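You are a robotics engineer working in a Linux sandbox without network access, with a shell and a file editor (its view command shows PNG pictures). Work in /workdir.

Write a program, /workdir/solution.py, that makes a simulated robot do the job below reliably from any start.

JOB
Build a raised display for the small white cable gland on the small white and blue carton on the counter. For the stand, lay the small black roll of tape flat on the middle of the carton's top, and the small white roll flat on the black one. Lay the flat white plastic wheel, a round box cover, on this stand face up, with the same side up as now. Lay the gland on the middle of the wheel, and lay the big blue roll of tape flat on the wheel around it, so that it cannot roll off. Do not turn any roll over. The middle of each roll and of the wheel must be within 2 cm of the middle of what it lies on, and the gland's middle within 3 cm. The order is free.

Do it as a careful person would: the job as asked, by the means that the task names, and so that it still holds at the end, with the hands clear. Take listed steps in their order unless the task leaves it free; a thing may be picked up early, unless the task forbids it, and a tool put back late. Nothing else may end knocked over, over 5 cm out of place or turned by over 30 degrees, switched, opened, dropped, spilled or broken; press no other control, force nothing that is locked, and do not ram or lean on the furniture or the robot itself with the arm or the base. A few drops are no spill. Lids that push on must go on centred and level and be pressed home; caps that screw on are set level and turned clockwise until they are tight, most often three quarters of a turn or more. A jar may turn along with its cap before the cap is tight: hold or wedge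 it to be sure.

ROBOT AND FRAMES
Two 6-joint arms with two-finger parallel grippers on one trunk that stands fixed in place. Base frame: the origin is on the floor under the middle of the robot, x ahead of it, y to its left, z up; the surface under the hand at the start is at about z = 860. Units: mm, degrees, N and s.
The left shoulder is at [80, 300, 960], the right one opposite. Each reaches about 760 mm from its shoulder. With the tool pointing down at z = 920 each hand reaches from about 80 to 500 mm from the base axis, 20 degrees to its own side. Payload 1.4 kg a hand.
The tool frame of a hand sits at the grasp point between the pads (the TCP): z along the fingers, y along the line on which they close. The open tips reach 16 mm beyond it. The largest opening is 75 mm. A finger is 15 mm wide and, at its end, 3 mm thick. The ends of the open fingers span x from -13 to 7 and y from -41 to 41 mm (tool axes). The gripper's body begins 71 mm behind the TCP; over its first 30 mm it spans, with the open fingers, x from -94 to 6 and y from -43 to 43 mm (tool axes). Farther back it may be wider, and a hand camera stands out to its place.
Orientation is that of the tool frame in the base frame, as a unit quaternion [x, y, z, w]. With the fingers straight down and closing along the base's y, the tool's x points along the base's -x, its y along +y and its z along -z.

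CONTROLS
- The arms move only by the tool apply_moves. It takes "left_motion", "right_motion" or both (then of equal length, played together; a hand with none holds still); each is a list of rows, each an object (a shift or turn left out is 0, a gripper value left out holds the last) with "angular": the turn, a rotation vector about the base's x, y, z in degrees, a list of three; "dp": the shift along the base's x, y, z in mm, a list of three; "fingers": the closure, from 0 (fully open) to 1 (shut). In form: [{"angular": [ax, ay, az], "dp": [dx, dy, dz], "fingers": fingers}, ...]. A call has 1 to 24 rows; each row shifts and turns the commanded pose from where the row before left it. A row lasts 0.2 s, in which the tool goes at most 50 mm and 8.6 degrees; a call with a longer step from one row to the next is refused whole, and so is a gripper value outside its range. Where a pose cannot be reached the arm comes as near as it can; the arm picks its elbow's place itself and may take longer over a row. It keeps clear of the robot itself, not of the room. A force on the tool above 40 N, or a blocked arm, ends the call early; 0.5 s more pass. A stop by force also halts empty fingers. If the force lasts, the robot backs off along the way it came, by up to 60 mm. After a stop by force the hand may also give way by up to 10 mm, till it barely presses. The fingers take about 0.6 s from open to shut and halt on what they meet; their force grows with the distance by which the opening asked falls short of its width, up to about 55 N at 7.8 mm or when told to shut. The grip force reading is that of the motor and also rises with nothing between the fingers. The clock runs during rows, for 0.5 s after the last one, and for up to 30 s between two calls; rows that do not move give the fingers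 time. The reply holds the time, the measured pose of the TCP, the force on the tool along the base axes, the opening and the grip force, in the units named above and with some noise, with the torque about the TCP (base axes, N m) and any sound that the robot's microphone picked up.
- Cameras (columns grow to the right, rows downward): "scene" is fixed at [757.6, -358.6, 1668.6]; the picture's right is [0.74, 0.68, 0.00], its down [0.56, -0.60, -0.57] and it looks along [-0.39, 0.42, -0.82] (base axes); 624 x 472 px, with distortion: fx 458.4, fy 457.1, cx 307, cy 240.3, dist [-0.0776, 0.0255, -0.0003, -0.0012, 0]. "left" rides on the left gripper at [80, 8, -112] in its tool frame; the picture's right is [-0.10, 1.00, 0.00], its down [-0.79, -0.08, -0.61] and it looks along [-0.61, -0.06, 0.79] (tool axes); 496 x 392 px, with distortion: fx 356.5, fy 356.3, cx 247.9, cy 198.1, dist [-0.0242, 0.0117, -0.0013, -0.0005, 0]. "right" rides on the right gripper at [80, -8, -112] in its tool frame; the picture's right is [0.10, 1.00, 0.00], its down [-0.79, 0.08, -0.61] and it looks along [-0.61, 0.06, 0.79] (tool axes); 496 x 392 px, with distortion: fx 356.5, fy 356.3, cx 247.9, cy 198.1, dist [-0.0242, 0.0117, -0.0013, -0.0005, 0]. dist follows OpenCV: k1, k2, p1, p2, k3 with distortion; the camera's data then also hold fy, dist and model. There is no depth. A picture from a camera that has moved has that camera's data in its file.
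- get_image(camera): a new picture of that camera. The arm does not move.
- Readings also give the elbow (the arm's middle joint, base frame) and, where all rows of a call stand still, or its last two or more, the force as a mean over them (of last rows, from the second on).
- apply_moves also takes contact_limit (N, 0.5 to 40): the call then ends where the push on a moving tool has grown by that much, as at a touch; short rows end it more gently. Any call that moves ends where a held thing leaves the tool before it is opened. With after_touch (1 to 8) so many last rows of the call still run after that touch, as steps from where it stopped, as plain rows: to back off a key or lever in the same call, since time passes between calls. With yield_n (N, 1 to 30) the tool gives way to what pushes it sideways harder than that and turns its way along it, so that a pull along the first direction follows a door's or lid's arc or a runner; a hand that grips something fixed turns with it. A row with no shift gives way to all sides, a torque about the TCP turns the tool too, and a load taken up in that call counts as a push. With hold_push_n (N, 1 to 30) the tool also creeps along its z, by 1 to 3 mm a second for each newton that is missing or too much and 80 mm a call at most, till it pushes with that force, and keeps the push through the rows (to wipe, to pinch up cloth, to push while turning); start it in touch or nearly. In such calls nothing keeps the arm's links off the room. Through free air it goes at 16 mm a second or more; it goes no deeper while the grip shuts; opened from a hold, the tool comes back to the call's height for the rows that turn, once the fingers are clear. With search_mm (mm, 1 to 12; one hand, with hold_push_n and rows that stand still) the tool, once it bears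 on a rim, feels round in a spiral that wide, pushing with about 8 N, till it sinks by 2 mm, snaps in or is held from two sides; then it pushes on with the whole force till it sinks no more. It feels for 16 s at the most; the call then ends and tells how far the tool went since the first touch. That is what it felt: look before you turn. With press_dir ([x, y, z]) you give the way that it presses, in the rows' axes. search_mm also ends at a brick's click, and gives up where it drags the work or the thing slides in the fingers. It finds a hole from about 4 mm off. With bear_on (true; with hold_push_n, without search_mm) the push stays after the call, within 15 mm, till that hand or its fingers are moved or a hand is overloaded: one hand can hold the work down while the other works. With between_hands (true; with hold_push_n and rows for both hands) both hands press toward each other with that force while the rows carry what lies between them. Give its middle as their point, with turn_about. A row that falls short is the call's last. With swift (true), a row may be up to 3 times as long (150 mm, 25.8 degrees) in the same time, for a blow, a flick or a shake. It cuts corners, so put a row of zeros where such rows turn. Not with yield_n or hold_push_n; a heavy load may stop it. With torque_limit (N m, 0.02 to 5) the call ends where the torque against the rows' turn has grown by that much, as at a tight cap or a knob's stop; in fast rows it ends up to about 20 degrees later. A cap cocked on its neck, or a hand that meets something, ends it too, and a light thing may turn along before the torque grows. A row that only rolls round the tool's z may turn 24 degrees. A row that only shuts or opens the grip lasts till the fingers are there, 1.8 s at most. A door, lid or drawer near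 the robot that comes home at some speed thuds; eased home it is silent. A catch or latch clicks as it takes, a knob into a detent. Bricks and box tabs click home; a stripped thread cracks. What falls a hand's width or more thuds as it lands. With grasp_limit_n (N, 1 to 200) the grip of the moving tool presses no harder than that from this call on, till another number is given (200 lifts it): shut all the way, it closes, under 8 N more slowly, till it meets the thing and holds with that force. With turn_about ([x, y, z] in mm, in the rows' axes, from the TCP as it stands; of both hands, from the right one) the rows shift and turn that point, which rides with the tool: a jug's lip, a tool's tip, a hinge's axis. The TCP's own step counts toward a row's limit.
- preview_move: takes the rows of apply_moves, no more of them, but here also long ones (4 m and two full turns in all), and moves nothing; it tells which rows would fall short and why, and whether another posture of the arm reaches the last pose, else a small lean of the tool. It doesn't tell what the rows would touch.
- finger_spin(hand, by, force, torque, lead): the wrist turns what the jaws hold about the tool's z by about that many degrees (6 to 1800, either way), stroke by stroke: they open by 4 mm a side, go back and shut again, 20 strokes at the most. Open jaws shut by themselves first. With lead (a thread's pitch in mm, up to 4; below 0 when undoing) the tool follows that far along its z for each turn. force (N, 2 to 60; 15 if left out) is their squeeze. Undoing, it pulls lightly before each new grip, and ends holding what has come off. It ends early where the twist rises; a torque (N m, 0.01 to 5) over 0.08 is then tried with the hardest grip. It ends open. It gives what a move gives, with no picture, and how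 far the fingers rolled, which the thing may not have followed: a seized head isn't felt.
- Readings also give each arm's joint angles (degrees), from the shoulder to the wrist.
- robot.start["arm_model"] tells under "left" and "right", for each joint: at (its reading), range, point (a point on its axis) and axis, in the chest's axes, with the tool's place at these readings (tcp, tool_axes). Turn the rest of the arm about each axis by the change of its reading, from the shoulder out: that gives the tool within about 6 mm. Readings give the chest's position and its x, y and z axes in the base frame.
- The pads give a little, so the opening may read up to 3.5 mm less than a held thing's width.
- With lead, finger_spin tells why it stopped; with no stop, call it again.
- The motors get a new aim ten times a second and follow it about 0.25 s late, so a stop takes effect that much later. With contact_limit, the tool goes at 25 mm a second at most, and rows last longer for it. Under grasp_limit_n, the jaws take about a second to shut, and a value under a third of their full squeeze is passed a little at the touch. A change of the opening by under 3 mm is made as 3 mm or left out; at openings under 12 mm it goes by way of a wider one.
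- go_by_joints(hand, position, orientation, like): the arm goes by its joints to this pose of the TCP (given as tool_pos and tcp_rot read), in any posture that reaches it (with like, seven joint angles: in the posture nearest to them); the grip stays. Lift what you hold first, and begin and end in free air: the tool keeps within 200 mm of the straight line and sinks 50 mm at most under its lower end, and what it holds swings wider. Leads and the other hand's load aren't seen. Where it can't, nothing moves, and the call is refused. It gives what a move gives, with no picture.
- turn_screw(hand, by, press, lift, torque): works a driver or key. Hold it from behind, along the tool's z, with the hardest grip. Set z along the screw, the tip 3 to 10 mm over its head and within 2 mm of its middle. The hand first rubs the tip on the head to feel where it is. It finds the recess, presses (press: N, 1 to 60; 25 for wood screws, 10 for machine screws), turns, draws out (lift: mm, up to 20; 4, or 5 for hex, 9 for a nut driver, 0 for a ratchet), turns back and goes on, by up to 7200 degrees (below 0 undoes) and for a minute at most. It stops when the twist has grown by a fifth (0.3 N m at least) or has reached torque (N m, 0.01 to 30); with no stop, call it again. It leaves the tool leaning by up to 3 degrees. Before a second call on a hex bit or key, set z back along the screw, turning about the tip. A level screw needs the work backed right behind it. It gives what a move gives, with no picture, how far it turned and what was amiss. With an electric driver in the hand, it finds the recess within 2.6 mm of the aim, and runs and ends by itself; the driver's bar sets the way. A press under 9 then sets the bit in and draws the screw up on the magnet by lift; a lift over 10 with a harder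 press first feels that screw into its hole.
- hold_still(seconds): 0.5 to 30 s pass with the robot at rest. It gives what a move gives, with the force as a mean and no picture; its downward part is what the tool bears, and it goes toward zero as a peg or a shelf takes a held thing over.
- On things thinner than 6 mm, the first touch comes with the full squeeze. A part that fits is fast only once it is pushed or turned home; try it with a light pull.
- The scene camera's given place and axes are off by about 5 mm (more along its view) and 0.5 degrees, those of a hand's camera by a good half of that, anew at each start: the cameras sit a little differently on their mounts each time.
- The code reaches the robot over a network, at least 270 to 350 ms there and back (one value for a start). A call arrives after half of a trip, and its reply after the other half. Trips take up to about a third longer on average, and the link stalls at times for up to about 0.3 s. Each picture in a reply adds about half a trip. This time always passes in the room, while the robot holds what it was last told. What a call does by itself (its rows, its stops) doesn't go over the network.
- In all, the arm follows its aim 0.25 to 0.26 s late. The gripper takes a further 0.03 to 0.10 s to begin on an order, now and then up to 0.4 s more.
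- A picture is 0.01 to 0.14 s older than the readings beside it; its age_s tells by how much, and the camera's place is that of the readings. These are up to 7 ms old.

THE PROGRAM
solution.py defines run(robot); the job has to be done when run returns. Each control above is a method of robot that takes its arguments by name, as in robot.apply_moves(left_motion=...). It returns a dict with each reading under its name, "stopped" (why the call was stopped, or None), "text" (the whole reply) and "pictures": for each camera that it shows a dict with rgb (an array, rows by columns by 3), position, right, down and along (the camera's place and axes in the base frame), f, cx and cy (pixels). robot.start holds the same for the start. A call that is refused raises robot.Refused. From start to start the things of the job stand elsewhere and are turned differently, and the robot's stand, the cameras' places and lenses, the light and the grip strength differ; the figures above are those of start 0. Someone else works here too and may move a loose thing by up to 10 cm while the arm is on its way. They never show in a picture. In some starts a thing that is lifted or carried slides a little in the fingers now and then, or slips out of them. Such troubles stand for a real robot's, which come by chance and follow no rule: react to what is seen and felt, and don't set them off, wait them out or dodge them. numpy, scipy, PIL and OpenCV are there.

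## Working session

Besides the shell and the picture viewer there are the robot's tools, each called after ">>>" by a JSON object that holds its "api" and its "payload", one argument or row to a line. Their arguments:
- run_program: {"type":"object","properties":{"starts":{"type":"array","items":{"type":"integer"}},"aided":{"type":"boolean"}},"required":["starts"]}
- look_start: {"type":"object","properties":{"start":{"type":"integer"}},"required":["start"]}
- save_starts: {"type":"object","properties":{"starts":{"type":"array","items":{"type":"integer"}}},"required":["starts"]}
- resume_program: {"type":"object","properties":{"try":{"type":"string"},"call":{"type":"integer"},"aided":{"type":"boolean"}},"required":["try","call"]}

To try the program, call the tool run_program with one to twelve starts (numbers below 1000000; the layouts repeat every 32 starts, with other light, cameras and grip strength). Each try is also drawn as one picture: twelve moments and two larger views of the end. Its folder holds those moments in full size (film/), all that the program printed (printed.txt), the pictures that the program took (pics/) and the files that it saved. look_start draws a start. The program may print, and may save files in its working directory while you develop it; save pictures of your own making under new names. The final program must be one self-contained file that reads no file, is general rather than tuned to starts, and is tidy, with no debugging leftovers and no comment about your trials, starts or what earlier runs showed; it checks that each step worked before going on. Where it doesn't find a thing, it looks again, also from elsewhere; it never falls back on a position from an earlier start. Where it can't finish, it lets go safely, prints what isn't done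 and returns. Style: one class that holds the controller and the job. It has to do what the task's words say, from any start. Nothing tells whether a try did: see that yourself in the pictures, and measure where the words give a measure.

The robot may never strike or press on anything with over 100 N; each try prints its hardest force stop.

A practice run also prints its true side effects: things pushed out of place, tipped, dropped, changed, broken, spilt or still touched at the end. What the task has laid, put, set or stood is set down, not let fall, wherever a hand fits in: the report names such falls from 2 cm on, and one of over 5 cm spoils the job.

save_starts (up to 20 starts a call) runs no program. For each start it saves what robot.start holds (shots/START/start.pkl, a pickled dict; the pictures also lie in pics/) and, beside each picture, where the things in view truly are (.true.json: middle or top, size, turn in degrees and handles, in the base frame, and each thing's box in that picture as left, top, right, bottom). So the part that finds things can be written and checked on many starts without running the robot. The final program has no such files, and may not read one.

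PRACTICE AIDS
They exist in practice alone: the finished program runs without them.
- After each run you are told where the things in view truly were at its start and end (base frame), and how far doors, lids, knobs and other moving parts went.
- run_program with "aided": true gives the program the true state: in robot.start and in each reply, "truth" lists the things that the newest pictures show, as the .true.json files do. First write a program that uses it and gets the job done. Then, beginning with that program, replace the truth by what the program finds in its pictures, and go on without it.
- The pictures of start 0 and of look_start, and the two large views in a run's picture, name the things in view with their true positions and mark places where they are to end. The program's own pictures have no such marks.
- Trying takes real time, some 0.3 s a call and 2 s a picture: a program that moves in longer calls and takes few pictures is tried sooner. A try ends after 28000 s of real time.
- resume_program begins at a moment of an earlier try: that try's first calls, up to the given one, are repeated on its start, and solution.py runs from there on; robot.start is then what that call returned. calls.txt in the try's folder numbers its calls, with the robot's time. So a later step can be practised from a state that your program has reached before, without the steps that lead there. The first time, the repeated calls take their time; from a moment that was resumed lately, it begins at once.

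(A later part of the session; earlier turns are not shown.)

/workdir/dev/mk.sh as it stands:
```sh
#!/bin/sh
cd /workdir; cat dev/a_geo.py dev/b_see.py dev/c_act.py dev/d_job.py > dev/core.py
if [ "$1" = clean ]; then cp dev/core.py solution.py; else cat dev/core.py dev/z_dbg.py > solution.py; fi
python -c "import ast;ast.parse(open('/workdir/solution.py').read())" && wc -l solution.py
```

>>> {"api": "run_program", "payload": {
  "starts": [123,136,140,149]
}}

```text
start 123: the program ran to its end; ended at 499 s after 258 calls; force stops 0; side effects: none; picture: runs/032_start123/film.png
truly, at the start (base frame, mm): insulating tape middle [556.0, -20.0, 869.0], turned -55.0 degrees; network plug box middle [656.0, -72.0, 890.0], turned 97.0 degrees; insulating tape middle [431.0, 94.0, 869.0], turned -106.0 degrees; white junction box cover middle [470.0, -170.0, 863.0], turned -90.0 degrees; cable gland middle [618.0, 150.0, 870.0], turned -91.0 degrees; masking tape middle [693.0, -333.0, 872.0], turned -136.0 degrees; gland nut middle [588.0, 151.0, 868.0], turned -91.0 degrees; remote nine button middle [575.0, -468.0, 882.0], slid to -0.0 (shut 0.0, open 1.0); remote six button middle [588.0, -468.0, 882.0], slid to -0.0 (shut 0.0, open 1.0); remote control middle [605.0, -456.0, 871.0], turned -92.0 degrees; remote all views button middle [630.0, -457.0, 882.0], slid to -0.0 (shut 0.0, open 2.0); left cupboard left door middle [422.0, 292.0, 448.0], turned to 0.0 degrees (shut 0.0, open 95.0)
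truly, at the end (base frame, mm): network plug box middle [656.0, -72.0, 890.0], turned 97.0 degrees; white junction box cover middle [656.0, -70.0, 961.0], turned -92.0 degrees; cable gland middle [671.0, -77.0, 975.0], turned -121.0 degrees; masking tape middle [660.0, -71.0, 977.0], turned -89.0 degrees; remote forward button middle [549.0, -467.0, 882.0], slid to -0.0 (shut 0.0, open 1.0); remote play button middle [549.0, -454.0, 882.0], slid to -0.0 (shut 0.0, open 1.0); remote rewind button middle [549.0, -441.0, 882.0], slid to -0.0 (shut 0.0, open 1.0); remote plus button middle [562.0, -467.0, 882.0], slid to -0.0 (shut 0.0, open 1.0); remote zero button middle [562.0, -454.0, 882.0], slid to -0.0 (shut 0.0, open 1.0); remote minus button middle [562.0, -442.0, 882.0], slid to -0.0 (shut 0.0, open 1.0); remote nine button middle [575.0, -468.0, 882.0], slid to -0.0 (shut 0.0, open 1.0); remote eight button middle [575.0, -455.0, 882.0], slid to -0.0 (shut 0.0, open 1.0); remote seven button middle [575.0, -442.0, 882.0], slid to -0.0 (shut 0.0, open 1.0); remote six button middle [588.0, -468.0, 882.0], slid to -0.0 (shut 0.0, open 1.0); remote five button middle [588.0, -455.0, 882.0], slid to -0.0 (shut 0.0, open 1.0); remote four button middle [588.0, -442.0, 882.0], slid to -0.0 (shut 0.0, open 1.0)
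truly, parts that move: remote nine button slides from 0 (shut) to 1 (open) mm: -0 at the start, -0 to -0 on the way, -0 at the end; remote six button slides from 0 (shut) to 1 (open) mm: -0 at the start, -0 to -0 on the way, -0 at the end; remote all views button slides from 0 (shut) to 2 (open) mm: -0 at the start, -0 to -0 on the way, -0 at the end; left cupboard left door turns from 0 (shut) to 95 (open) degrees: 0 at the start, 0 to 0 on the way, 0 at the end; remote rewind button slides from 0 (shut) to 1 (open) mm: -0 at the start, -0 to -0 on the way, -0 at the end; remote minus button slides from 0 (shut) to 1 (open) mm: -0 at the start, -0 to -0 on the way, -0 at the end; remote view button slides from 0 (shut) to 2 (open) mm: -0 at the start, -0 to -0 on the way, -0 at the end; remote power button slides from 0 (shut) to 2 (open) mm: -0 at the start, -0 to -0 on the way, -0 at the end
Done. Off the middle: black roll 2 mm, white roll 4 mm, wheel 6 mm, blue roll 4 mm, gland 10 mm.
end t498 calls 258 cpu 48

start 136: the program ran to its end; ended at 483 s after 272 calls; force stops 0; side effects: none; picture: runs/032_start136/film.png
truly, at the start (base frame, mm): insulating tape middle [453.0, -33.0, 869.0], turned -171.0 degrees; network plug box middle [642.0, -59.0, 890.0], turned -139.0 degrees; insulating tape middle [449.0, 78.0, 869.0], turned -77.0 degrees; white junction box cover middle [420.0, -270.0, 863.0], turned -90.0 degrees; cable gland middle [568.0, 50.0, 870.0], turned -91.0 degrees; masking tape middle [582.0, -277.0, 872.0], turned 5.0 degrees; gland nut middle [538.0, 51.0, 868.0], turned -91.0 degrees; remote control middle [555.0, -556.0, 871.0], turned -92.0 degrees; remote all views button middle [580.0, -557.0, 882.0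], slid to -0.0 (shut 0.0, open 2.0); remote power button middle [610.0, -547.0, 882.0], slid to -0.0 (shut 0.0, open 2.0); remote view button middle [610.0, -569.0, 882.0], slid to -0.0 (shut 0.0, open 2.0); left cupboard right door middle [372.0, -264.0, 448.0], turned to 0.0 degrees (shut 0.0, open 95.0)
truly, at the end (base frame, mm): insulating tape middle [646.0, -56.0, 929.0], turned 178.0 degrees; network plug box middle [642.0, -59.0, 890.0], turned -139.0 degrees; insulating tape middle [647.0, -57.0, 948.0], turned -98.0 degrees; white junction box cover middle [644.0, -59.0, 961.0], turned -91.0 degrees; cable gland middle [655.0, -53.0, 974.0], turned -68.0 degrees; masking tape middle [645.0, -57.0, 977.0], turned 22.0 degrees; remote rewind button middle [499.0, -541.0, 882.0], slid to -0.0 (shut 0.0, open 1.0); remote play button middle [499.0, -554.0, 882.0], slid to -0.0 (shut 0.0, open 1.0); remote forward button middle [499.0, -567.0, 882.0], slid to -0.0 (shut 0.0, open 1.0); remote minus button middle [512.0, -542.0, 882.0], slid to -0.0 (shut 0.0, open 1.0); remote zero button middle [512.0, -554.0, 882.0], slid to -0.0 (shut 0.0, open 1.0); remote plus button middle [512.0, -567.0, 882.0], slid to -0.0 (shut 0.0, open 1.0); remote seven button middle [525.0, -542.0, 882.0], slid to -0.0 (shut 0.0, open 1.0); remote eight button middle [525.0, -555.0, 882.0], slid to -0.0 (shut 0.0, open 1.0); remote nine button middle [525.0, -568.0, 882.0], slid to -0.0 (shut 0.0, open 1.0); remote four button middle [538.0, -542.0, 882.0], slid to -0.0 (shut 0.0, open 1.0)
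truly, parts that move: remote all views button slides from 0 (shut) to 2 (open) mm: -0 at the start, -0 to -0 on the way, -0 at the end; remote power button slides from 0 (shut) to 2 (open) mm: -0 at the start, -0 to -0 on the way, -0 at the end; remote view button slides from 0 (shut) to 2 (open) mm: -0 at the start, -0 to -0 on the way, -0 at the end; left cupboard right door turns from 0 (shut) to 95 (open) degrees: 0 at the start, 0 to 0 on the way, 0 at the end; remote rewind button slides from 0 (shut) to 1 (open) mm: -0 at the start, -0 to -0 on the way, -0 at the end; remote minus button slides from 0 (shut) to 1 (open) mm: -0 at the start, -0 to -0 on the way, -0 at the end; remote zero button slides from 0 (shut) to 1 (open) mm: -0 at the start, -0 to -0 on the way, -0 at the end; remote seven button slides from 0 (shut) to 1 (open) mm: -0 at the start, -0 to -0 on the way, -0 at the end
Done. Off the middle: black roll 5 mm, white roll 1 mm, wheel 2 mm, blue roll 2 mm, gland 4 mm.
end t482 calls 272 cpu 33

start 140: the program ran to its end; ended at 545 s after 285 calls; force stops 0; side effects: none; picture: runs/032_start140/film.png
truly, at the start (base frame, mm): insulating tape middle [536.0, 76.0, 869.0], turned 102.0 degrees; network plug box middle [668.0, 39.0, 890.0], turned -155.0 degrees; insulating tape middle [542.0, 180.0, 869.0], turned -9.0 degrees; white junction box cover middle [520.0, -120.0, 863.0], turned -90.0 degrees; cable gland middle [668.0, 200.0, 870.0], turned -91.0 degrees; masking tape middle [705.0, -265.0, 872.0], turned -47.0 degrees; gland nut middle [638.0, 201.0, 868.0], turned -91.0 degrees; remote control middle [655.0, -406.0, 871.0], turned -92.0 degrees; remote all views button middle [680.0, -407.0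, 882.0], slid to -0.0 (shut 0.0, open 2.0); left cupboard left door middle [472.0, 342.0, 448.0], turned to 0.0 degrees (shut 0.0, open 95.0)
truly, at the end (base frame, mm): insulating tape middle [671.0, 40.0, 929.0], turned 103.0 degrees; network plug box middle [668.0, 39.0, 890.0], turned -155.0 degrees; white junction box cover middle [671.0, 38.0, 961.0], turned -62.0 degrees; cable gland middle [682.0, 34.0, 974.0], turned -113.0 degrees; masking tape middle [671.0, 38.0, 977.0], turned -18.0 degrees; first camera lead middle [-60.0, -564.0, 948.0]; first dome camera eyeball middle [-18.0, -702.0, 994.0], turned to 40.0 degrees (shut 0.0, open 75.0); first dome camera hood middle [-18.0, -702.0, 994.0], turned -90.0 degrees; first dome camera middle [-18.0, -702.0, 953.0], turned -90.0 degrees; remote forward button middle [599.0, -417.0, 882.0], slid to -0.0 (shut 0.0, open 1.0); remote play button middle [599.0, -404.0, 882.0], slid to -0.0 (shut 0.0, open 1.0); remote plus button middle [612.0, -417.0, 882.0], slid to -0.0 (shut 0.0, open 1.0); remote zero button middle [612.0, -404.0, 882.0], slid to -0.0 (shut 0.0, open 1.0); remote nine button middle [625.0, -418.0, 882.0], slid to -0.0 (shut 0.0, open 1.0); remote eight button middle [625.0, -405.0, 882.0], slid to -0.0 (shut 0.0, open 1.0); first camera lead splitter middle [-128.0, -511.0, 950.0], turned -75.0 degrees
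truly, parts that move: remote all views button slides from 0 (shut) to 2 (open) mm: -0 at the start, -0 to -0 on the way, -0 at the end; left cupboard left door turns from 0 (shut) to 95 (open) degrees: 0 at the start, 0 to 0 on the way, 0 at the end; first dome camera eyeball turns from 0 (shut) to 75 (open) degrees: 40 at the start, 40 to 40 on the way, 40 at the end; remote four button slides from 0 (shut) to 1 (open) mm: -0 at the start, -0 to -0 on the way, -0 at the end; remote power button slides from 0 (shut) to 2 (open) mm: -0 at the start, -0 to -0 on the way, -0 at the end; remote view button slides from 0 (shut) to 2 (open) mm: -0 at the start, -0 to -0 on the way, -0 at the end; left cupboard right door turns from 0 (shut) to 95 (open) degrees: 0 at the start, 0 to 0 on the way, 0 at the end; large turret camera eyeball turns from 0 (shut) to 70 (open) degrees: 62 at the start, 62 to 62 on the way, 62 at the end
Done. Off the middle: black roll 3 mm, white roll 2 mm, wheel 2 mm, blue roll 1 mm, gland 5 mm.
end t544 calls 285 cpu 43

start 149: the program ran to its end; ended at 687 s after 357 calls; force stops 0; side effects: none; picture: runs/032_start149/film.png
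truly, at the start (base frame, mm): insulating tape middle [601.0, 6.0, 869.0], turned 46.0 degrees; network plug box middle [698.0, 104.0, 890.0], turned -88.0 degrees; insulating tape middle [478.0, 177.0, 869.0], turned 81.0 degrees; white junction box cover middle [520.0, -120.0, 863.0], turned -90.0 degrees; cable gland middle [668.0, 200.0, 870.0], turned -91.0 degrees; masking tape middle [707.0, -252.0, 872.0], turned 7.0 degrees; remote rewind button middle [599.0, -391.0, 882.0], slid to -0.0 (shut 0.0, open 1.0); remote play button middle [599.0, -404.0, 882.0], slid to -0.0 (shut 0.0, open 1.0); remote forward button middle [599.0, -417.0, 882.0], slid to -0.0 (shut 0.0, open 1.0); remote minus button middle [612.0, -392.0, 882.0], slid to -0.0 (shut 0.0, open 1.0); remote zero button middle [612.0, -404.0, 882.0], slid to -0.0 (shut 0.0, open 1.0); remote plus button middle [612.0, -417.0, 882.0], slid to -0.0 (shut 0.0, open 1.0); remote seven button middle [625.0, -392.0, 882.0], slid to -0.0 (shut 0.0, open 1.0); remote eight button middle [625.0, -405.0, 882.0], slid to -0.0 (shut 0.0, open 1.0); remote nine button middle [625.0, -418.0, 882.0], slid to -0.0 (shut 0.0, open 1.0); remote four button middle [638.0, -392.0, 882.0], slid to -0.0 (shut 0.0, open 1.0)
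truly, at the end (base frame, mm): insulating tape middle [701.0, 102.0, 929.0], turned 58.0 degrees; network plug box middle [698.0, 104.0, 890.0], turned -88.0 degrees; white junction box cover middle [700.0, 104.0, 961.0], turned -81.0 degrees; cable gland middle [708.0, 100.0, 974.0], turned -108.0 degrees; masking tape middle [699.0, 105.0, 977.0], turned 28.0 degrees; remote forward button middle [599.0, -417.0, 882.0], slid to -0.0 (shut 0.0, open 1.0); remote play button middle [599.0, -404.0, 882.0], slid to -0.0 (shut 0.0, open 1.0); remote rewind button middle [599.0, -391.0, 882.0], slid to -0.0 (shut 0.0, open 1.0); remote plus button middle [612.0, -417.0, 882.0], slid to -0.0 (shut 0.0, open 1.0); remote zero button middle [612.0, -404.0, 882.0], slid to -0.0 (shut 0.0, open 1.0); remote minus button middle [612.0, -392.0, 882.0], slid to -0.0 (shut 0.0, open 1.0); remote nine button middle [625.0, -418.0, 882.0], slid to -0.0 (shut 0.0, open 1.0); remote eight button middle [625.0, -405.0, 882.0], slid to -0.0 (shut 0.0, open 1.0); remote seven button middle [625.0, -392.0, 882.0], slid to -0.0 (shut 0.0, open 1.0); remote six button middle [638.0, -418.0, 882.0], slid to -0.0 (shut 0.0, open 1.0); remote five button middle [638.0, -405.0, 882.0], slid to -0.0 (shut 0.0, open 1.0)
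truly, parts that move: remote rewind button slides from 0 (shut) to 1 (open) mm: -0 at the start, -0 to -0 on the way, -0 at the end; remote play button slides from 0 (shut) to 1 (open) mm: -0 at the start, -0 to -0 on the way, -0 at the end; remote forward button slides from 0 (shut) to 1 (open) mm: -0 at the start, -0 to -0 on the way, -0 at the end; remote minus button slides from 0 (shut) to 1 (open) mm: -0 at the start, -0 to -0 on the way, -0 at the end; remote zero button slides from 0 (shut) to 1 (open) mm: -0 at the start, -0 to -0 on the way, -0 at the end; remote plus button slides from 0 (shut) to 1 (open) mm: -0 at the start, -0 to -0 on the way, -0 at the end; remote seven button slides from 0 (shut) to 1 (open) mm: -0 at the start, -0 to -0 on the way, -0 at the end; remote eight button slides from 0 (shut) to 1 (open) mm: -0 at the start, -0 to -0 on the way, -0 at the end
Done. Off the middle: black roll 3 mm, white roll 1 mm, wheel 2 mm, blue roll 1 mm, gland 3 mm.
end t686 calls 357 cpu 77
```

```bash
cd /workdir; for r in runs/032_start*; do echo $r; grep -n " ed[+-]" $r/detail.txt | sed 's/^\([0-9]*\): *\(#[0-9]*\) c[0-9]* \(.\).* \(ed[^ ]*\).*/\2\3:\4/' | head -14 | tr '\n' ' '; echo; grep "PULL" $r/detail.txt; done
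```

```text
runs/032_start123
#0s:ed+.96/.8 #1l:ed-.71/.3 #4l:ed+.98/.3 #5r:ed-.87/.4 #8r:ed+.94/.6 #10s:ed-.96/.7 #12s:ed-.96/.7 #15s:ed-.96/.8 #16r:ed-.69/.4 #17s:ed-.96/.7 #19s:ed-.96/.7 #22s:ed-.96/.8 #28s:ed-.95/.7 #29l:ed-.60/.2 
PULL c101 ('right', 0, 80) inset 80 edge [396.8  -0.  860. ] 0.4095309623859356
runs/032_start136
#0s:ed+.99/.9 #4l:ed+.97/.2 #8r:ed+.77/.8 #10s:ed+.99/.8 #12s:ed+.99/.8 #15s:ed+.99/.9 #17s:ed+.99/.9 #19s:ed+.99/.8 #22s:ed+.99/.9 #29s:ed+.98/.7 #32s:ed+.86/.6 #34s:ed+.86/.6 #37s:ed+.99/.9 #39s:ed+.99/.9 
PULL c106 ('right', 0, 80) inset 79 edge [348.9   0.  860. ] -0.5879548198575716
runs/032_start140
#0s:ed+.99/1.0 #4l:ed+.97/.4 #5r:ed-.84/.4 #8r:ed+.99/.7 #10s:ed+.99/.8 #12s:ed+.96/.7 #15s:ed+.99/1.0 #17s:ed+.99/.8 #19s:ed+.99/.7 #22s:ed+.99/1.0 #29s:ed+.97/.8 #32s:ed+.99/.7 #34s:ed+.99/.8 #37s:ed+.99/1.0 
PULL c94 ('right', 0, 64) inset 80 edge [442.9  -0.  860. ] 0.2894079937084023
runs/032_start149
#0s:ed+.99/1.0 #1l:ed-.84/.2 #4l:ed+.99/.5 #6r:ed-.79/.3 #8r:ed+.99/.6 #9l:ed-.58/.3 #10s:ed+.99/1.0 #13s:ed+.99/1.0 #15s:ed+.99/1.0 #18s:ed+.99/1.0 #20s:ed+.99/1.0 #22s:ed+.99/1.0 #25s:ed+.99/1.0 #32s:ed+.98/.9 
PULL c127 ('right', 0, 56) inset 80 edge [440.2   0.  860. ] 0.0791425972430527
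```

View /workdir/runs/032_start123/film.png

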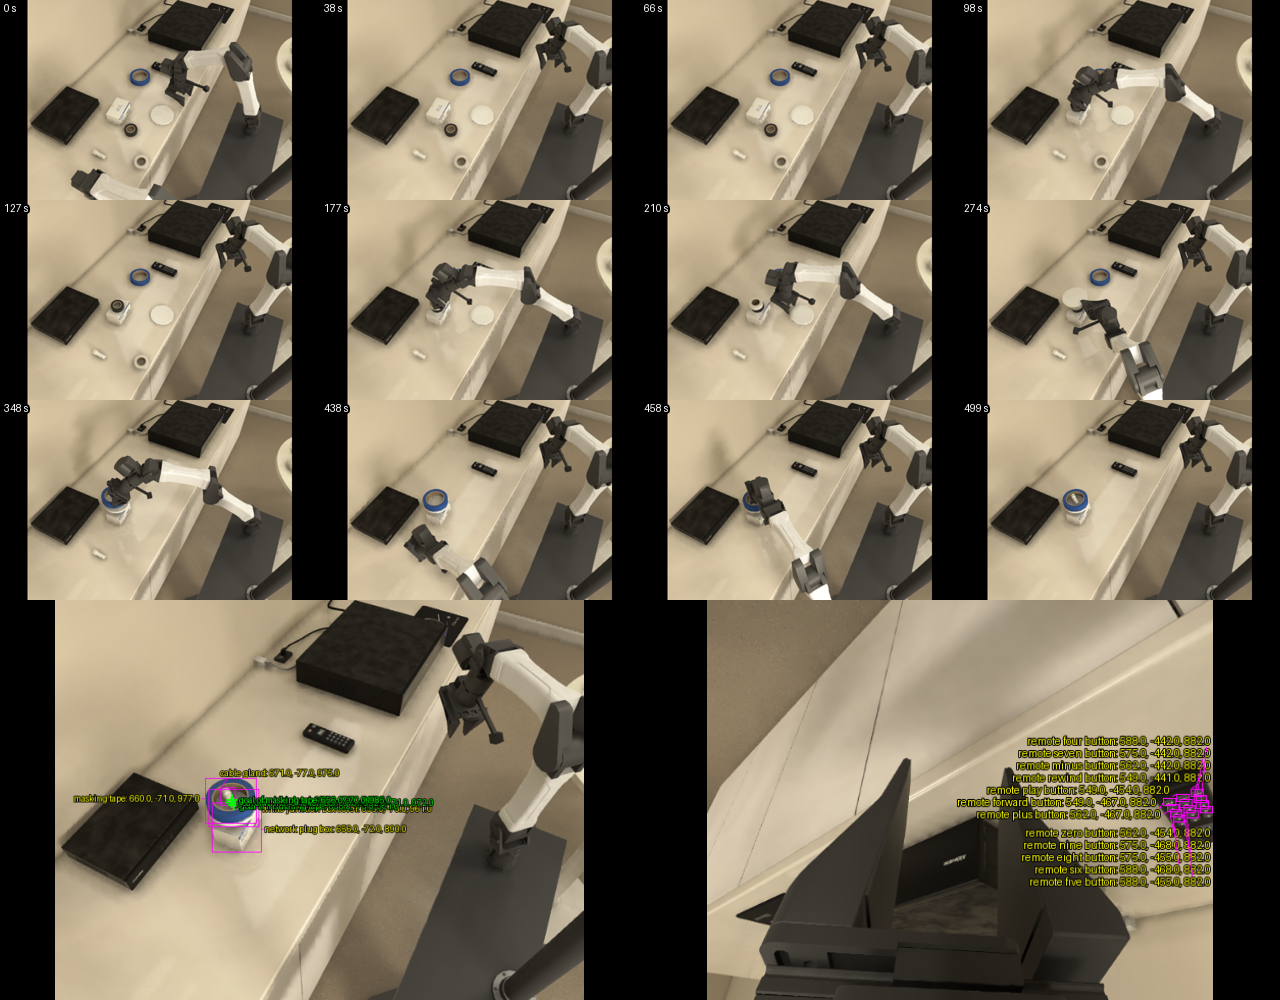

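```bash
cd /workdir; dev/mk.sh clean; cp solution.py dev/good_v24.py; awk 'length>120{print FILENAME": "FNR}' solution.py; python -m pyflakes solution.py 2>&1 | head; grep -n "open(\|pickle\|truth\|import " solution.py; grep -n "#" solution.py | cut -c1-140; md5sum solution.py
```

```text
1463 solution.py
python3.13: No module named pyflakes
7:import re
8:from itertools import product
9:from types import SimpleNamespace as Record
11:import cv2
12:import numpy as np
13:from numpy.linalg import inv, norm
14:from scipy.spatial.transform import Rotation
34:# The gland along its own x: its cylinders (radius, from, to) and the rims of its ends (radius, place, bore).
37:# The corners of a finger's inner and outer outline in the tool frame, with y counted from the pad.
42:# How each thing is held: the opening on the way to it, the squeeze, the openings that tell that it is held,
43:# how much wider the fingers go to release it and how far it may lean as it is set down.
52:# How much more a thing may lean once it is in the hand, where it may have slid.
56:# What it costs to set a thing down on the counter on its way, in the units of the planner's other costs.
58:# Nearer to the carton's middle than this, a thing can't be lifted safely past the wheel on the stand.
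60:# How far a command may lead the arm: in all, and more than it did when a correction began.
63:# How far inside the counter's edge the wheel's middle lies for the pinch, and how far the fingers reach over its rim.
65:# The joint angles at which an arm is out of the scene camera's way.
68:# The hand's shape for clearance checks: cuts through a finger (from x, to x, thickness, z), points on it (y counted
69:# from the pad) and balls (x, y, z, radius).
86:# Spread of each arm's errors: joint zeros, tool shift, sag, base shift, link lengths, base tilt, camera mount
87:# and the play that changes as the arm moves.
92:# The plan view of the counter in which things are searched.
460:    # ---------------------------------------------------------------- what is believed
533:    # ---------------------------------------------------------------- seeing
651:            # Lines on the cabinet's front and on the floor appear farther out, so the innermost one is the edge.
772:    # ---------------------------------------------------------------- moving
927:    # ---------------------------------------------------------------- planning
1135:    # ---------------------------------------------------------------- looking around
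1233:    # ---------------------------------------------------------------- handling
1408:    # ---------------------------------------------------------------- the job
9223513b6a4dba445264e56c5f7357b9  solution.py
```

>>> {"api": "run_program", "payload": {
  "starts": [155,161,154,168,187,200,213,230,239,244,259,274]
}}

```text
start 155: the program ran to its end; ended at 486 s after 261 calls; force stops 0; side effects: none; picture: runs/033_start155/film.png
truly, at the start (base frame, mm): insulating tape middle [556.0, -20.0, 869.0], turned -55.0 degrees; network plug box middle [656.0, -72.0, 890.0], turned 97.0 degrees; insulating tape middle [431.0, 94.0, 869.0], turned -106.0 degrees; white junction box cover middle [470.0, -170.0, 863.0], turned -90.0 degrees; cable gland middle [618.0, 150.0, 870.0], turned -91.0 degrees; masking tape middle [693.0, -333.0, 872.0], turned -136.0 degrees; gland nut middle [588.0, 151.0, 868.0], turned -91.0 degrees; remote six button middle [588.0, -468.0, 882.0], slid to -0.0 (shut 0.0, open 1.0); remote control middle [605.0, -456.0, 871.0], turned -92.0 degrees; remote all views button middle [630.0, -457.0, 882.0], slid to -0.0 (shut 0.0, open 2.0); left cupboard left door middle [422.0, 292.0, 448.0], turned to 0.0 degrees (shut 0.0, open 95.0)
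truly, at the end (base frame, mm): insulating tape middle [660.0, -72.0, 929.0], turned -63.0 degrees; network plug box middle [656.0, -72.0, 890.0], turned 97.0 degrees; white junction box cover middle [656.0, -72.0, 961.0], turned -69.0 degrees; cable gland middle [670.0, -77.0, 974.0], turned -122.0 degrees; masking tape middle [660.0, -70.0, 977.0], turned -109.0 degrees; remote forward button middle [549.0, -467.0, 882.0], slid to -0.0 (shut 0.0, open 1.0); remote play button middle [549.0, -454.0, 882.0], slid to -0.0 (shut 0.0, open 1.0); remote rewind button middle [549.0, -441.0, 882.0], slid to -0.0 (shut 0.0, open 1.0); remote plus button middle [562.0, -467.0, 882.0], slid to -0.0 (shut 0.0, open 1.0); remote zero button middle [562.0, -454.0, 882.0], slid to -0.0 (shut 0.0, open 1.0); remote minus button middle [562.0, -442.0, 882.0], slid to -0.0 (shut 0.0, open 1.0); remote nine button middle [575.0, -468.0, 882.0], slid to -0.0 (shut 0.0, open 1.0); remote eight button middle [575.0, -455.0, 882.0], slid to -0.0 (shut 0.0, open 1.0); remote seven button middle [575.0, -442.0, 882.0], slid to -0.0 (shut 0.0, open 1.0); remote six button middle [588.0, -468.0, 882.0], slid to -0.0 (shut 0.0, open 1.0); remote five button middle [588.0, -455.0, 882.0], slid to -0.0 (shut 0.0, open 1.0)
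truly, parts that move: remote six button slides from 0 (shut) to 1 (open) mm: -0 at the start, -0 to -0 on the way, -0 at the end; remote all views button slides from 0 (shut) to 2 (open) mm: -0 at the start, -0 to -0 on the way, -0 at the end; left cupboard left door turns from 0 (shut) to 95 (open) degrees: 0 at the start, 0 to 0 on the way, 0 at the end; first dome camera eyeball turns from 0 (shut) to 75 (open) degrees: 40 at the start, 40 to 40 on the way, 40 at the end; first dome camera lens barrel turns from -175 (shut) to 175 (open) degrees: -0 at the start, -0 to -0 on the way, -0 at the end; remote view button slides from 0 (shut) to 2 (open) mm: -0 at the start, -0 to -0 on the way, -0 at the end; remote power button slides from 0 (shut) to 2 (open) mm: -0 at the start, -0 to -0 on the way, -0 at the end; remote rewind button slides from 0 (shut) to 1 (open) mm: -0 at the start, -0 to -0 on the way, -0 at the end
Done. Off the middle: black roll 3 mm, white roll 1 mm, wheel 3 mm, blue roll 4 mm, gland 9 mm.

start 161: the program ran to its end; ended at 643 s after 325 calls; force stops 0; side effects: none; picture: runs/033_start161/film.png
truly, at the start (base frame, mm): insulating tape middle [619.0, 119.0, 869.0], turned -112.0 degrees; network plug box middle [676.0, -4.0, 890.0], turned 166.0 degrees; insulating tape middle [514.0, 247.0, 869.0], turned -42.0 degrees; white junction box cover middle [520.0, -120.0, 863.0], turned -90.0 degrees; cable gland middle [668.0, 200.0, 870.0], turned -91.0 degrees; masking tape middle [680.0, -218.0, 872.0], turned 92.0 degrees; gland nut middle [638.0, 201.0, 868.0], turned -91.0 degrees; remote control middle [655.0, -406.0, 871.0], turned -92.0 degrees; remote all views button middle [680.0, -407.0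, 882.0], slid to -0.0 (shut 0.0, open 2.0); remote power button middle [710.0, -397.0, 882.0], slid to -0.0 (shut 0.0, open 2.0); remote view button middle [710.0, -419.0, 882.0], slid to -0.0 (shut 0.0, open 2.0); left cupboard left door middle [472.0, 342.0, 448.0], turned to 0.0 degrees (shut 0.0, open 95.0)
truly, at the end (base frame, mm): insulating tape middle [679.0, -6.0, 929.0], turned -119.0 degrees; network plug box middle [676.0, -4.0, 890.0], turned 166.0 degrees; white junction box cover middle [676.0, -8.0, 961.0], turned -64.0 degrees; cable gland middle [688.0, -11.0, 974.0], turned -117.0 degrees; masking tape middle [678.0, -5.0, 977.0], turned 127.0 degrees; first camera lead middle [-60.0, -564.0, 948.0]; first dome camera eyeball middle [-18.0, -702.0, 994.0], turned to 40.0 degrees (shut 0.0, open 75.0); first dome camera hood middle [-18.0, -702.0, 994.0], turned -90.0 degrees; first dome camera middle [-18.0, -702.0, 953.0], turned -90.0 degrees; first dome camera lens barrel middle [-35.0, -705.0, 1015.0], turned to -0.0 degrees (shut -175.0, open 175.0); second camera network socket middle [-26.0, -807.0, 955.0], turned -115.0 degrees; remote control middle [655.0, -406.0, 871.0], turned -92.0 degrees; first camera power socket middle [-164.0, -621.0, 950.0], turned 4.0 degrees
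truly, parts that move: remote all views button slides from 0 (shut) to 2 (open) mm: -0 at the start, -0 to -0 on the way, -0 at the end; remote power button slides from 0 (shut) to 2 (open) mm: -0 at the start, -0 to -0 on the way, -0 at the end; remote view button slides from 0 (shut) to 2 (open) mm: -0 at the start, -0 to -0 on the way, -0 at the end; left cupboard left door turns from 0 (shut) to 95 (open) degrees: 0 at the start, 0 to 0 on the way, 0 at the end; first dome camera eyeball turns from 0 (shut) to 75 (open) degrees: 40 at the start, 40 to 40 on the way, 40 at the end; first dome camera lens barrel turns from -175 (shut) to 175 (open) degrees: -0 at the start, -0 to -0 on the way, -0 at the end; large turret camera eyeball turns from 0 (shut) to 70 (open) degrees: 62 at the start, 62 to 62 on the way, 62 at the end; left cupboard right door turns from 0 (shut) to 95 (open) degrees: 0 at the start, 0 to 0 on the way, 0 at the end
Done. Off the middle: black roll 4 mm, white roll 0 mm, wheel 3 mm, blue roll 3 mm, gland 7 mm.

start 154: the program ran to its end; ended at 579 s after 292 calls; force stops 0; side effects: none; picture: runs/033_start154/film.png
truly, at the start (base frame, mm): insulating tape middle [525.0, 59.0, 869.0], turned 165.0 degrees; network plug box middle [719.0, 44.0, 890.0], turned 96.0 degrees; insulating tape middle [623.0, 142.0, 869.0], turned 88.0 degrees; white junction box cover middle [520.0, -120.0, 863.0], turned -90.0 degrees; cable gland middle [668.0, 200.0, 870.0], turned -91.0 degrees; masking tape middle [687.0, -190.0, 872.0], turned -19.0 degrees; gland nut middle [638.0, 201.0, 868.0], turned -91.0 degrees; left cupboard left door middle [472.0, 342.0, 448.0], turned to 0.0 degrees (shut 0.0, open 95.0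)
truly, at the end (base frame, mm): network plug box middle [719.0, 44.0, 890.0], turned 96.0 degrees; white junction box cover middle [719.0, 40.0, 961.0], turned -63.0 degrees; cable gland middle [736.0, 36.0, 975.0], turned -112.0 degrees; masking tape middle [726.0, 41.0, 977.0], turned -1.0 degrees; remote control middle [655.0, -406.0, 871.0], turned -92.0 degrees
truly, parts that move: left cupboard left door turns from 0 (shut) to 95 (open) degrees: 0 at the start, 0 to 0 on the way, 0 at the end; remote zero button slides from 0 (shut) to 1 (open) mm: -0 at the start, -0 to -0 on the way, -0 at the end; remote minus button slides from 0 (shut) to 1 (open) mm: -0 at the start, -0 to -0 on the way, -0 at the end; remote nine button slides from 0 (shut) to 1 (open) mm: -0 at the start, -0 to -0 on the way, -0 at the end; remote seven button slides from 0 (shut) to 1 (open) mm: -0 at the start, -0 to -0 on the way, -0 at the end; remote four button slides from 0 (shut) to 1 (open) mm: -0 at the start, -0 to -0 on the way, -0 at the end; first dome camera eyeball turns from 0 (shut) to 75 (open) degrees: 40 at the start, 40 to 40 on the way, 40 at the end; remote all views button slides from 0 (shut) to 2 (open) mm: -0 at the start, -0 to -0 on the way, -0 at the end
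Done. Off the middle: black roll 4 mm, white roll 2 mm, wheel 2 mm, blue roll 1 mm, gland 5 mm.

start 168: the program ran to its end; ended at 446 s after 239 calls; force stops 0; side effects: none; picture: runs/033_start168/film.png
truly, at the start (base frame, mm): insulating tape middle [453.0, -33.0, 869.0], turned -171.0 degrees; network plug box middle [642.0, -59.0, 890.0], turned -139.0 degrees; insulating tape middle [449.0, 78.0, 869.0], turned -77.0 degrees; white junction box cover middle [420.0, -270.0, 863.0], turned -90.0 degrees; cable gland middle [568.0, 50.0, 870.0], turned -91.0 degrees; masking tape middle [582.0, -277.0, 872.0], turned 5.0 degrees; gland nut middle [538.0, 51.0, 868.0], turned -91.0 degrees; remote control middle [555.0, -556.0, 871.0], turned -92.0 degrees; remote all views button middle [580.0, -557.0, 882.0], slid to -0.0 (shut 0.0, open 2.0); remote power button middle [610.0, -547.0, 882.0], slid to -0.0 (shut 0.0, open 2.0); remote view button middle [610.0, -569.0, 882.0], slid to -0.0 (shut 0.0, open 2.0); left cupboard right door middle [372.0, -264.0, 448.0], turned to 0.0 degrees (shut 0.0, open 95.0)
truly, at the end (base frame, mm): insulating tape middle [644.0, -59.0, 929.0], turned 177.0 degrees; network plug box middle [642.0, -59.0, 890.0], turned -139.0 degrees; insulating tape middle [648.0, -59.0, 948.0], turned -100.0 degrees; white junction box cover middle [646.0, -58.0, 961.0], turned -91.0 degrees; cable gland middle [652.0, -54.0, 974.0], turned -67.0 degrees; masking tape middle [642.0, -57.0, 977.0], turned 25.0 degrees; remote rewind button middle [499.0, -541.0, 882.0], slid to -0.0 (shut 0.0, open 1.0); remote play button middle [499.0, -554.0, 882.0], slid to -0.0 (shut 0.0, open 1.0); remote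 forward button middle [499.0, -567.0, 882.0], slid to -0.0 (shut 0.0, open 1.0); remote minus button middle [512.0, -542.0, 882.0], slid to -0.0 (shut 0.0, open 1.0); remote zero button middle [512.0, -554.0, 882.0], slid to -0.0 (shut 0.0, open 1.0); remote plus button middle [512.0, -567.0, 882.0], slid to -0.0 (shut 0.0, open 1.0); remote seven button middle [525.0, -542.0, 882.0], slid to -0.0 (shut 0.0, open 1.0); remote eight button middle [525.0, -555.0, 882.0], slid to -0.0 (shut 0.0, open 1.0); remote nine button middle [525.0, -568.0, 882.0], slid to -0.0 (shut 0.0, open 1.0); remote four button middle [538.0, -542.0, 882.0], slid to -0.0 (shut 0.0, open 1.0)
truly, parts that move: remote all views button slides from 0 (shut) to 2 (open) mm: -0 at the start, -0 to -0 on the way, -0 at the end; remote power button slides from 0 (shut) to 2 (open) mm: -0 at the start, -0 to -0 on the way, -0 at the end; remote view button slides from 0 (shut) to 2 (open) mm: -0 at the start, -0 to -0 on the way, -0 at the end; left cupboard right door turns from 0 (shut) to 95 (open) degrees: 0 at the start, 0 to 0 on the way, 0 at the end; remote rewind button slides from 0 (shut) to 1 (open) mm: -0 at the start, -0 to -0 on the way, -0 at the end; remote minus button slides from 0 (shut) to 1 (open) mm: -0 at the start, -0 to -0 on the way, -0 at the end; remote seven button slides from 0 (shut) to 1 (open) mm: -0 at the start, -0 to -0 on the way, -0 at the end; remote four button slides from 0 (shut) to 1 (open) mm: -0 at the start, -0 to -0 on the way, -0 at the end
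Done. Off the middle: black roll 3 mm, white roll 4 mm, wheel 2 mm, blue roll 3 mm, gland 1 mm.

start 187: the program ran to its end; ended at 858 s after 221 calls; force stops 0; side effects: none; picture: runs/033_start187/film.png
truly, at the start (base frame, mm): insulating tape middle [556.0, -20.0, 869.0], turned -55.0 degrees; network plug box middle [656.0, -72.0, 890.0], turned 97.0 degrees; insulating tape middle [431.0, 94.0, 869.0], turned -106.0 degrees; white junction box cover middle [470.0, -170.0, 863.0], turned -90.0 degrees; cable gland middle [618.0, 150.0, 870.0], turned -91.0 degrees; masking tape middle [693.0, -333.0, 872.0], turned -136.0 degrees; gland nut middle [588.0, 151.0, 868.0], turned -91.0 degrees; remote six button middle [588.0, -468.0, 882.0], slid to -0.0 (shut 0.0, open 1.0); remote control middle [605.0, -456.0, 871.0], turned -92.0 degrees; remote three button middle [601.0, -469.0, 882.0], slid to -0.0 (shut 0.0, open 1.0); remote all views button middle [630.0, -457.0, 882.0], slid to -0.0 (shut 0.0, open 2.0); remote power button middle [660.0, -447.0, 882.0], slid to -0.0 (shut 0.0, open 2.0); remote view button middle [660.0, -469.0, 882.0], slid to -0.0 (shut 0.0, open 2.0); left cupboard left door middle [422.0, 292.0, 448.0], turned to 0.0 degrees (shut 0.0, open 95.0)
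truly, at the end (base frame, mm): insulating tape middle [660.0, -72.0, 929.0], turned -63.0 degrees; network plug box middle [656.0, -72.0, 890.0], turned 97.0 degrees; insulating tape middle [661.0, -71.0, 948.0], turned -132.0 degrees; white junction box cover middle [658.0, -71.0, 961.0], turned -64.0 degrees; cable gland middle [618.0, 150.0, 870.0], turned -91.0 degrees; masking tape middle [693.0, -333.0, 872.0], turned -136.0 degrees; remote forward button middle [549.0, -467.0, 882.0], slid to -0.0 (shut 0.0, open 1.0); remote play button middle [549.0, -454.0, 882.0], slid to -0.0 (shut 0.0, open 1.0); remote rewind button middle [549.0, -441.0, 882.0], slid to -0.0 (shut 0.0, open 1.0); remote plus button middle [562.0, -467.0, 882.0], slid to -0.0 (shut 0.0, open 1.0); remote zero button middle [562.0, -454.0, 882.0], slid to -0.0 (shut 0.0, open 1.0); remote minus button middle [562.0, -442.0, 882.0], slid to -0.0 (shut 0.0, open 1.0); remote nine button middle [575.0, -468.0, 882.0], slid to -0.0 (shut 0.0, open 1.0); remote eight button middle [575.0, -455.0, 882.0], slid to -0.0 (shut 0.0, open 1.0); remote seven button middle [575.0, -442.0, 882.0], slid to -0.0 (shut 0.0, open 1.0); remote six button middle [588.0, -468.0, 882.0], slid to -0.0 (shut 0.0, open 1.0)
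truly, parts that move: remote six button slides from 0 (shut) to 1 (open) mm: -0 at the start, -0 to -0 on the way, -0 at the end; remote three button slides from 0 (shut) to 1 (open) mm: -0 at the start, -0 to -0 on the way, -0 at the end; remote all views button slides from 0 (shut) to 2 (open) mm: -0 at the start, -0 to -0 on the way, -0 at the end; remote power button slides from 0 (shut) to 2 (open) mm: -0 at the start, -0 to -0 on the way, -0 at the end; remote view button slides from 0 (shut) to 2 (open) mm: -0 at the start, -0 to -0 on the way, -0 at the end; left cupboard left door turns from 0 (shut) to 95 (open) degrees: 0 at the start, 0 to 0 on the way, 0 at the end; remote play button slides from 0 (shut) to 1 (open) mm: -0 at the start, -0 to -0 on the way, -0 at the end; remote rewind button slides from 0 (shut) to 1 (open) mm: -0 at the start, -0 to -0 on the way, -0 at the end
Setback: no way was found to move the blue roll.
Setback: no way was found to move the blue roll.
Setback: no way was found to move the blue roll.
Setback: no way was found to move the blue roll.
Setback: no way was found to move the blue roll.
Setback: no way was found to move the blue roll.
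Setback: no way was found to move the blue roll.
Setback: no way was found to move the blue roll.
Setback: no way was found to move the blue roll.
Setback: no way was found to move the blue roll.
Not done: the blue roll is not in its place on the wheel.
Not done: the gland is not in its place on the wheel.

start 200: the program ran to its end; ended at 462 s after 233 calls; force stops 0; side effects: none; picture: runs/033_start200/film.png
truly, at the start (base frame, mm): insulating tape middle [453.0, -33.0, 869.0], turned -171.0 degrees; network plug box middle [642.0, -59.0, 890.0], turned -139.0 degrees; insulating tape middle [449.0, 78.0, 869.0], turned -77.0 degrees; white junction box cover middle [420.0, -270.0, 863.0], turned -90.0 degrees; cable gland middle [568.0, 50.0, 870.0], turned -91.0 degrees; masking tape middle [582.0, -277.0, 872.0], turned 5.0 degrees; gland nut middle [538.0, 51.0, 868.0], turned -91.0 degrees; remote control middle [555.0, -556.0, 871.0], turned -92.0 degrees; remote all views button middle [580.0, -557.0, 882.0], slid to -0.0 (shut 0.0, open 2.0); remote power button middle [610.0, -547.0, 882.0], slid to -0.0 (shut 0.0, open 2.0); remote view button middle [610.0, -569.0, 882.0], slid to -0.0 (shut 0.0, open 2.0); left cupboard right door middle [372.0, -264.0, 448.0], turned to 0.0 degrees (shut 0.0, open 95.0)
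truly, at the end (base frame, mm): insulating tape middle [646.0, -58.0, 929.0], turned 178.0 degrees; network plug box middle [642.0, -59.0, 890.0], turned -139.0 degrees; insulating tape middle [646.0, -59.0, 948.0], turned -100.0 degrees; white junction box cover middle [642.0, -63.0, 961.0], turned -69.0 degrees; cable gland middle [650.0, -55.0, 975.0], turned -67.0 degrees; masking tape middle [642.0, -58.0, 977.0], turned 21.0 degrees; remote rewind button middle [499.0, -541.0, 882.0], slid to -0.0 (shut 0.0, open 1.0); remote play button middle [499.0, -554.0, 882.0], slid to -0.0 (shut 0.0, open 1.0); remote forward button middle [499.0, -567.0, 882.0], slid to -0.0 (shut 0.0, open 1.0); remote minus button middle [512.0, -542.0, 882.0], slid to -0.0 (shut 0.0, open 1.0); remote zero button middle [512.0, -554.0, 882.0], slid to -0.0 (shut 0.0, open 1.0); remote plus button middle [512.0, -567.0, 882.0], slid to -0.0 (shut 0.0, open 1.0); remote seven button middle [525.0, -542.0, 882.0], slid to -0.0 (shut 0.0, open 1.0); remote eight button middle [525.0, -555.0, 882.0], slid to -0.0 (shut 0.0, open 1.0); remote nine button middle [525.0, -568.0, 882.0], slid to -0.0 (shut 0.0, open 1.0); remote four button middle [538.0, -542.0, 882.0], slid to -0.0 (shut 0.0, open 1.0)
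truly, parts that move: remote all views button slides from 0 (shut) to 2 (open) mm: -0 at the start, -0 to -0 on the way, -0 at the end; remote power button slides from 0 (shut) to 2 (open) mm: -0 at the start, -0 to -0 on the way, -0 at the end; remote view button slides from 0 (shut) to 2 (open) mm: -0 at the start, -0 to -0 on the way, -0 at the end; left cupboard right door turns from 0 (shut) to 95 (open) degrees: 0 at the start, 0 to 0 on the way, 0 at the end; remote rewind button slides from 0 (shut) to 1 (open) mm: -0 at the start, -0 to -0 on the way, -0 at the end; remote play button slides from 0 (shut) to 1 (open) mm: -0 at the start, -0 to -0 on the way, -0 at the end; remote forward button slides from 0 (shut) to 1 (open) mm: -0 at the start, -0 to -0 on the way, -0 at the end; remote minus button slides from 0 (shut) to 1 (open) mm: -0 at the start, -0 to -0 on the way, -0 at the end
Done. Off the middle: black roll 4 mm, white roll 1 mm, wheel 6 mm, blue roll 5 mm, gland 5 mm.

start 213: the program ran to its end; ended at 646 s after 352 calls; force stops 0; side effects: none; picture: runs/033_start213/film.png
truly, at the start (base frame, mm): insulating tape middle [601.0, 6.0, 869.0], turned 46.0 degrees; network plug box middle [698.0, 104.0, 890.0], turned -88.0 degrees; insulating tape middle [478.0, 177.0, 869.0], turned 81.0 degrees; white junction box cover middle [520.0, -120.0, 863.0], turned -90.0 degrees; cable gland middle [668.0, 200.0, 870.0], turned -91.0 degrees; masking tape middle [707.0, -252.0, 872.0], turned 7.0 degrees; remote rewind button middle [599.0, -391.0, 882.0], slid to -0.0 (shut 0.0, open 1.0); remote play button middle [599.0, -404.0, 882.0], slid to -0.0 (shut 0.0, open 1.0); remote forward button middle [599.0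, -417.0, 882.0], slid to -0.0 (shut 0.0, open 1.0); remote minus button middle [612.0, -392.0, 882.0], slid to -0.0 (shut 0.0, open 1.0); remote zero button middle [612.0, -404.0, 882.0], slid to -0.0 (shut 0.0, open 1.0); remote plus button middle [612.0, -417.0, 882.0], slid to -0.0 (shut 0.0, open 1.0); remote seven button middle [625.0, -392.0, 882.0], slid to -0.0 (shut 0.0, open 1.0); remote eight button middle [625.0, -405.0, 882.0], slid to -0.0 (shut 0.0, open 1.0); remote nine button middle [625.0, -418.0, 882.0], slid to -0.0 (shut 0.0, open 1.0); remote four button middle [638.0, -392.0, 882.0], slid to -0.0 (shut 0.0, open 1.0)
truly, at the end (base frame, mm): insulating tape middle [702.0, 104.0, 929.0], turned 57.0 degrees; network plug box middle [698.0, 104.0, 890.0], turned -88.0 degrees; white junction box cover middle [701.0, 104.0, 961.0], turned -62.0 degrees; cable gland middle [713.0, 98.0, 974.0], turned -108.0 degrees; masking tape middle [702.0, 103.0, 977.0], turned 51.0 degrees; remote forward button middle [599.0, -417.0, 882.0], slid to -0.0 (shut 0.0, open 1.0); remote play button middle [599.0, -404.0, 882.0], slid to -0.0 (shut 0.0, open 1.0); remote rewind button middle [599.0, -391.0, 882.0], slid to -0.0 (shut 0.0, open 1.0); remote plus button middle [612.0, -417.0, 882.0], slid to -0.0 (shut 0.0, open 1.0); remote zero button middle [612.0, -404.0, 882.0], slid to -0.0 (shut 0.0, open 1.0); remote minus button middle [612.0, -392.0, 882.0], slid to -0.0 (shut 0.0, open 1.0); remote nine button middle [625.0, -418.0, 882.0], slid to -0.0 (shut 0.0, open 1.0); remote eight button middle [625.0, -405.0, 882.0], slid to -0.0 (shut 0.0, open 1.0); remote seven button middle [625.0, -392.0, 882.0], slid to -0.0 (shut 0.0, open 1.0); remote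 six button middle [638.0, -418.0, 882.0], slid to -0.0 (shut 0.0, open 1.0); remote five button middle [638.0, -405.0, 882.0], slid to -0.0 (shut 0.0, open 1.0)
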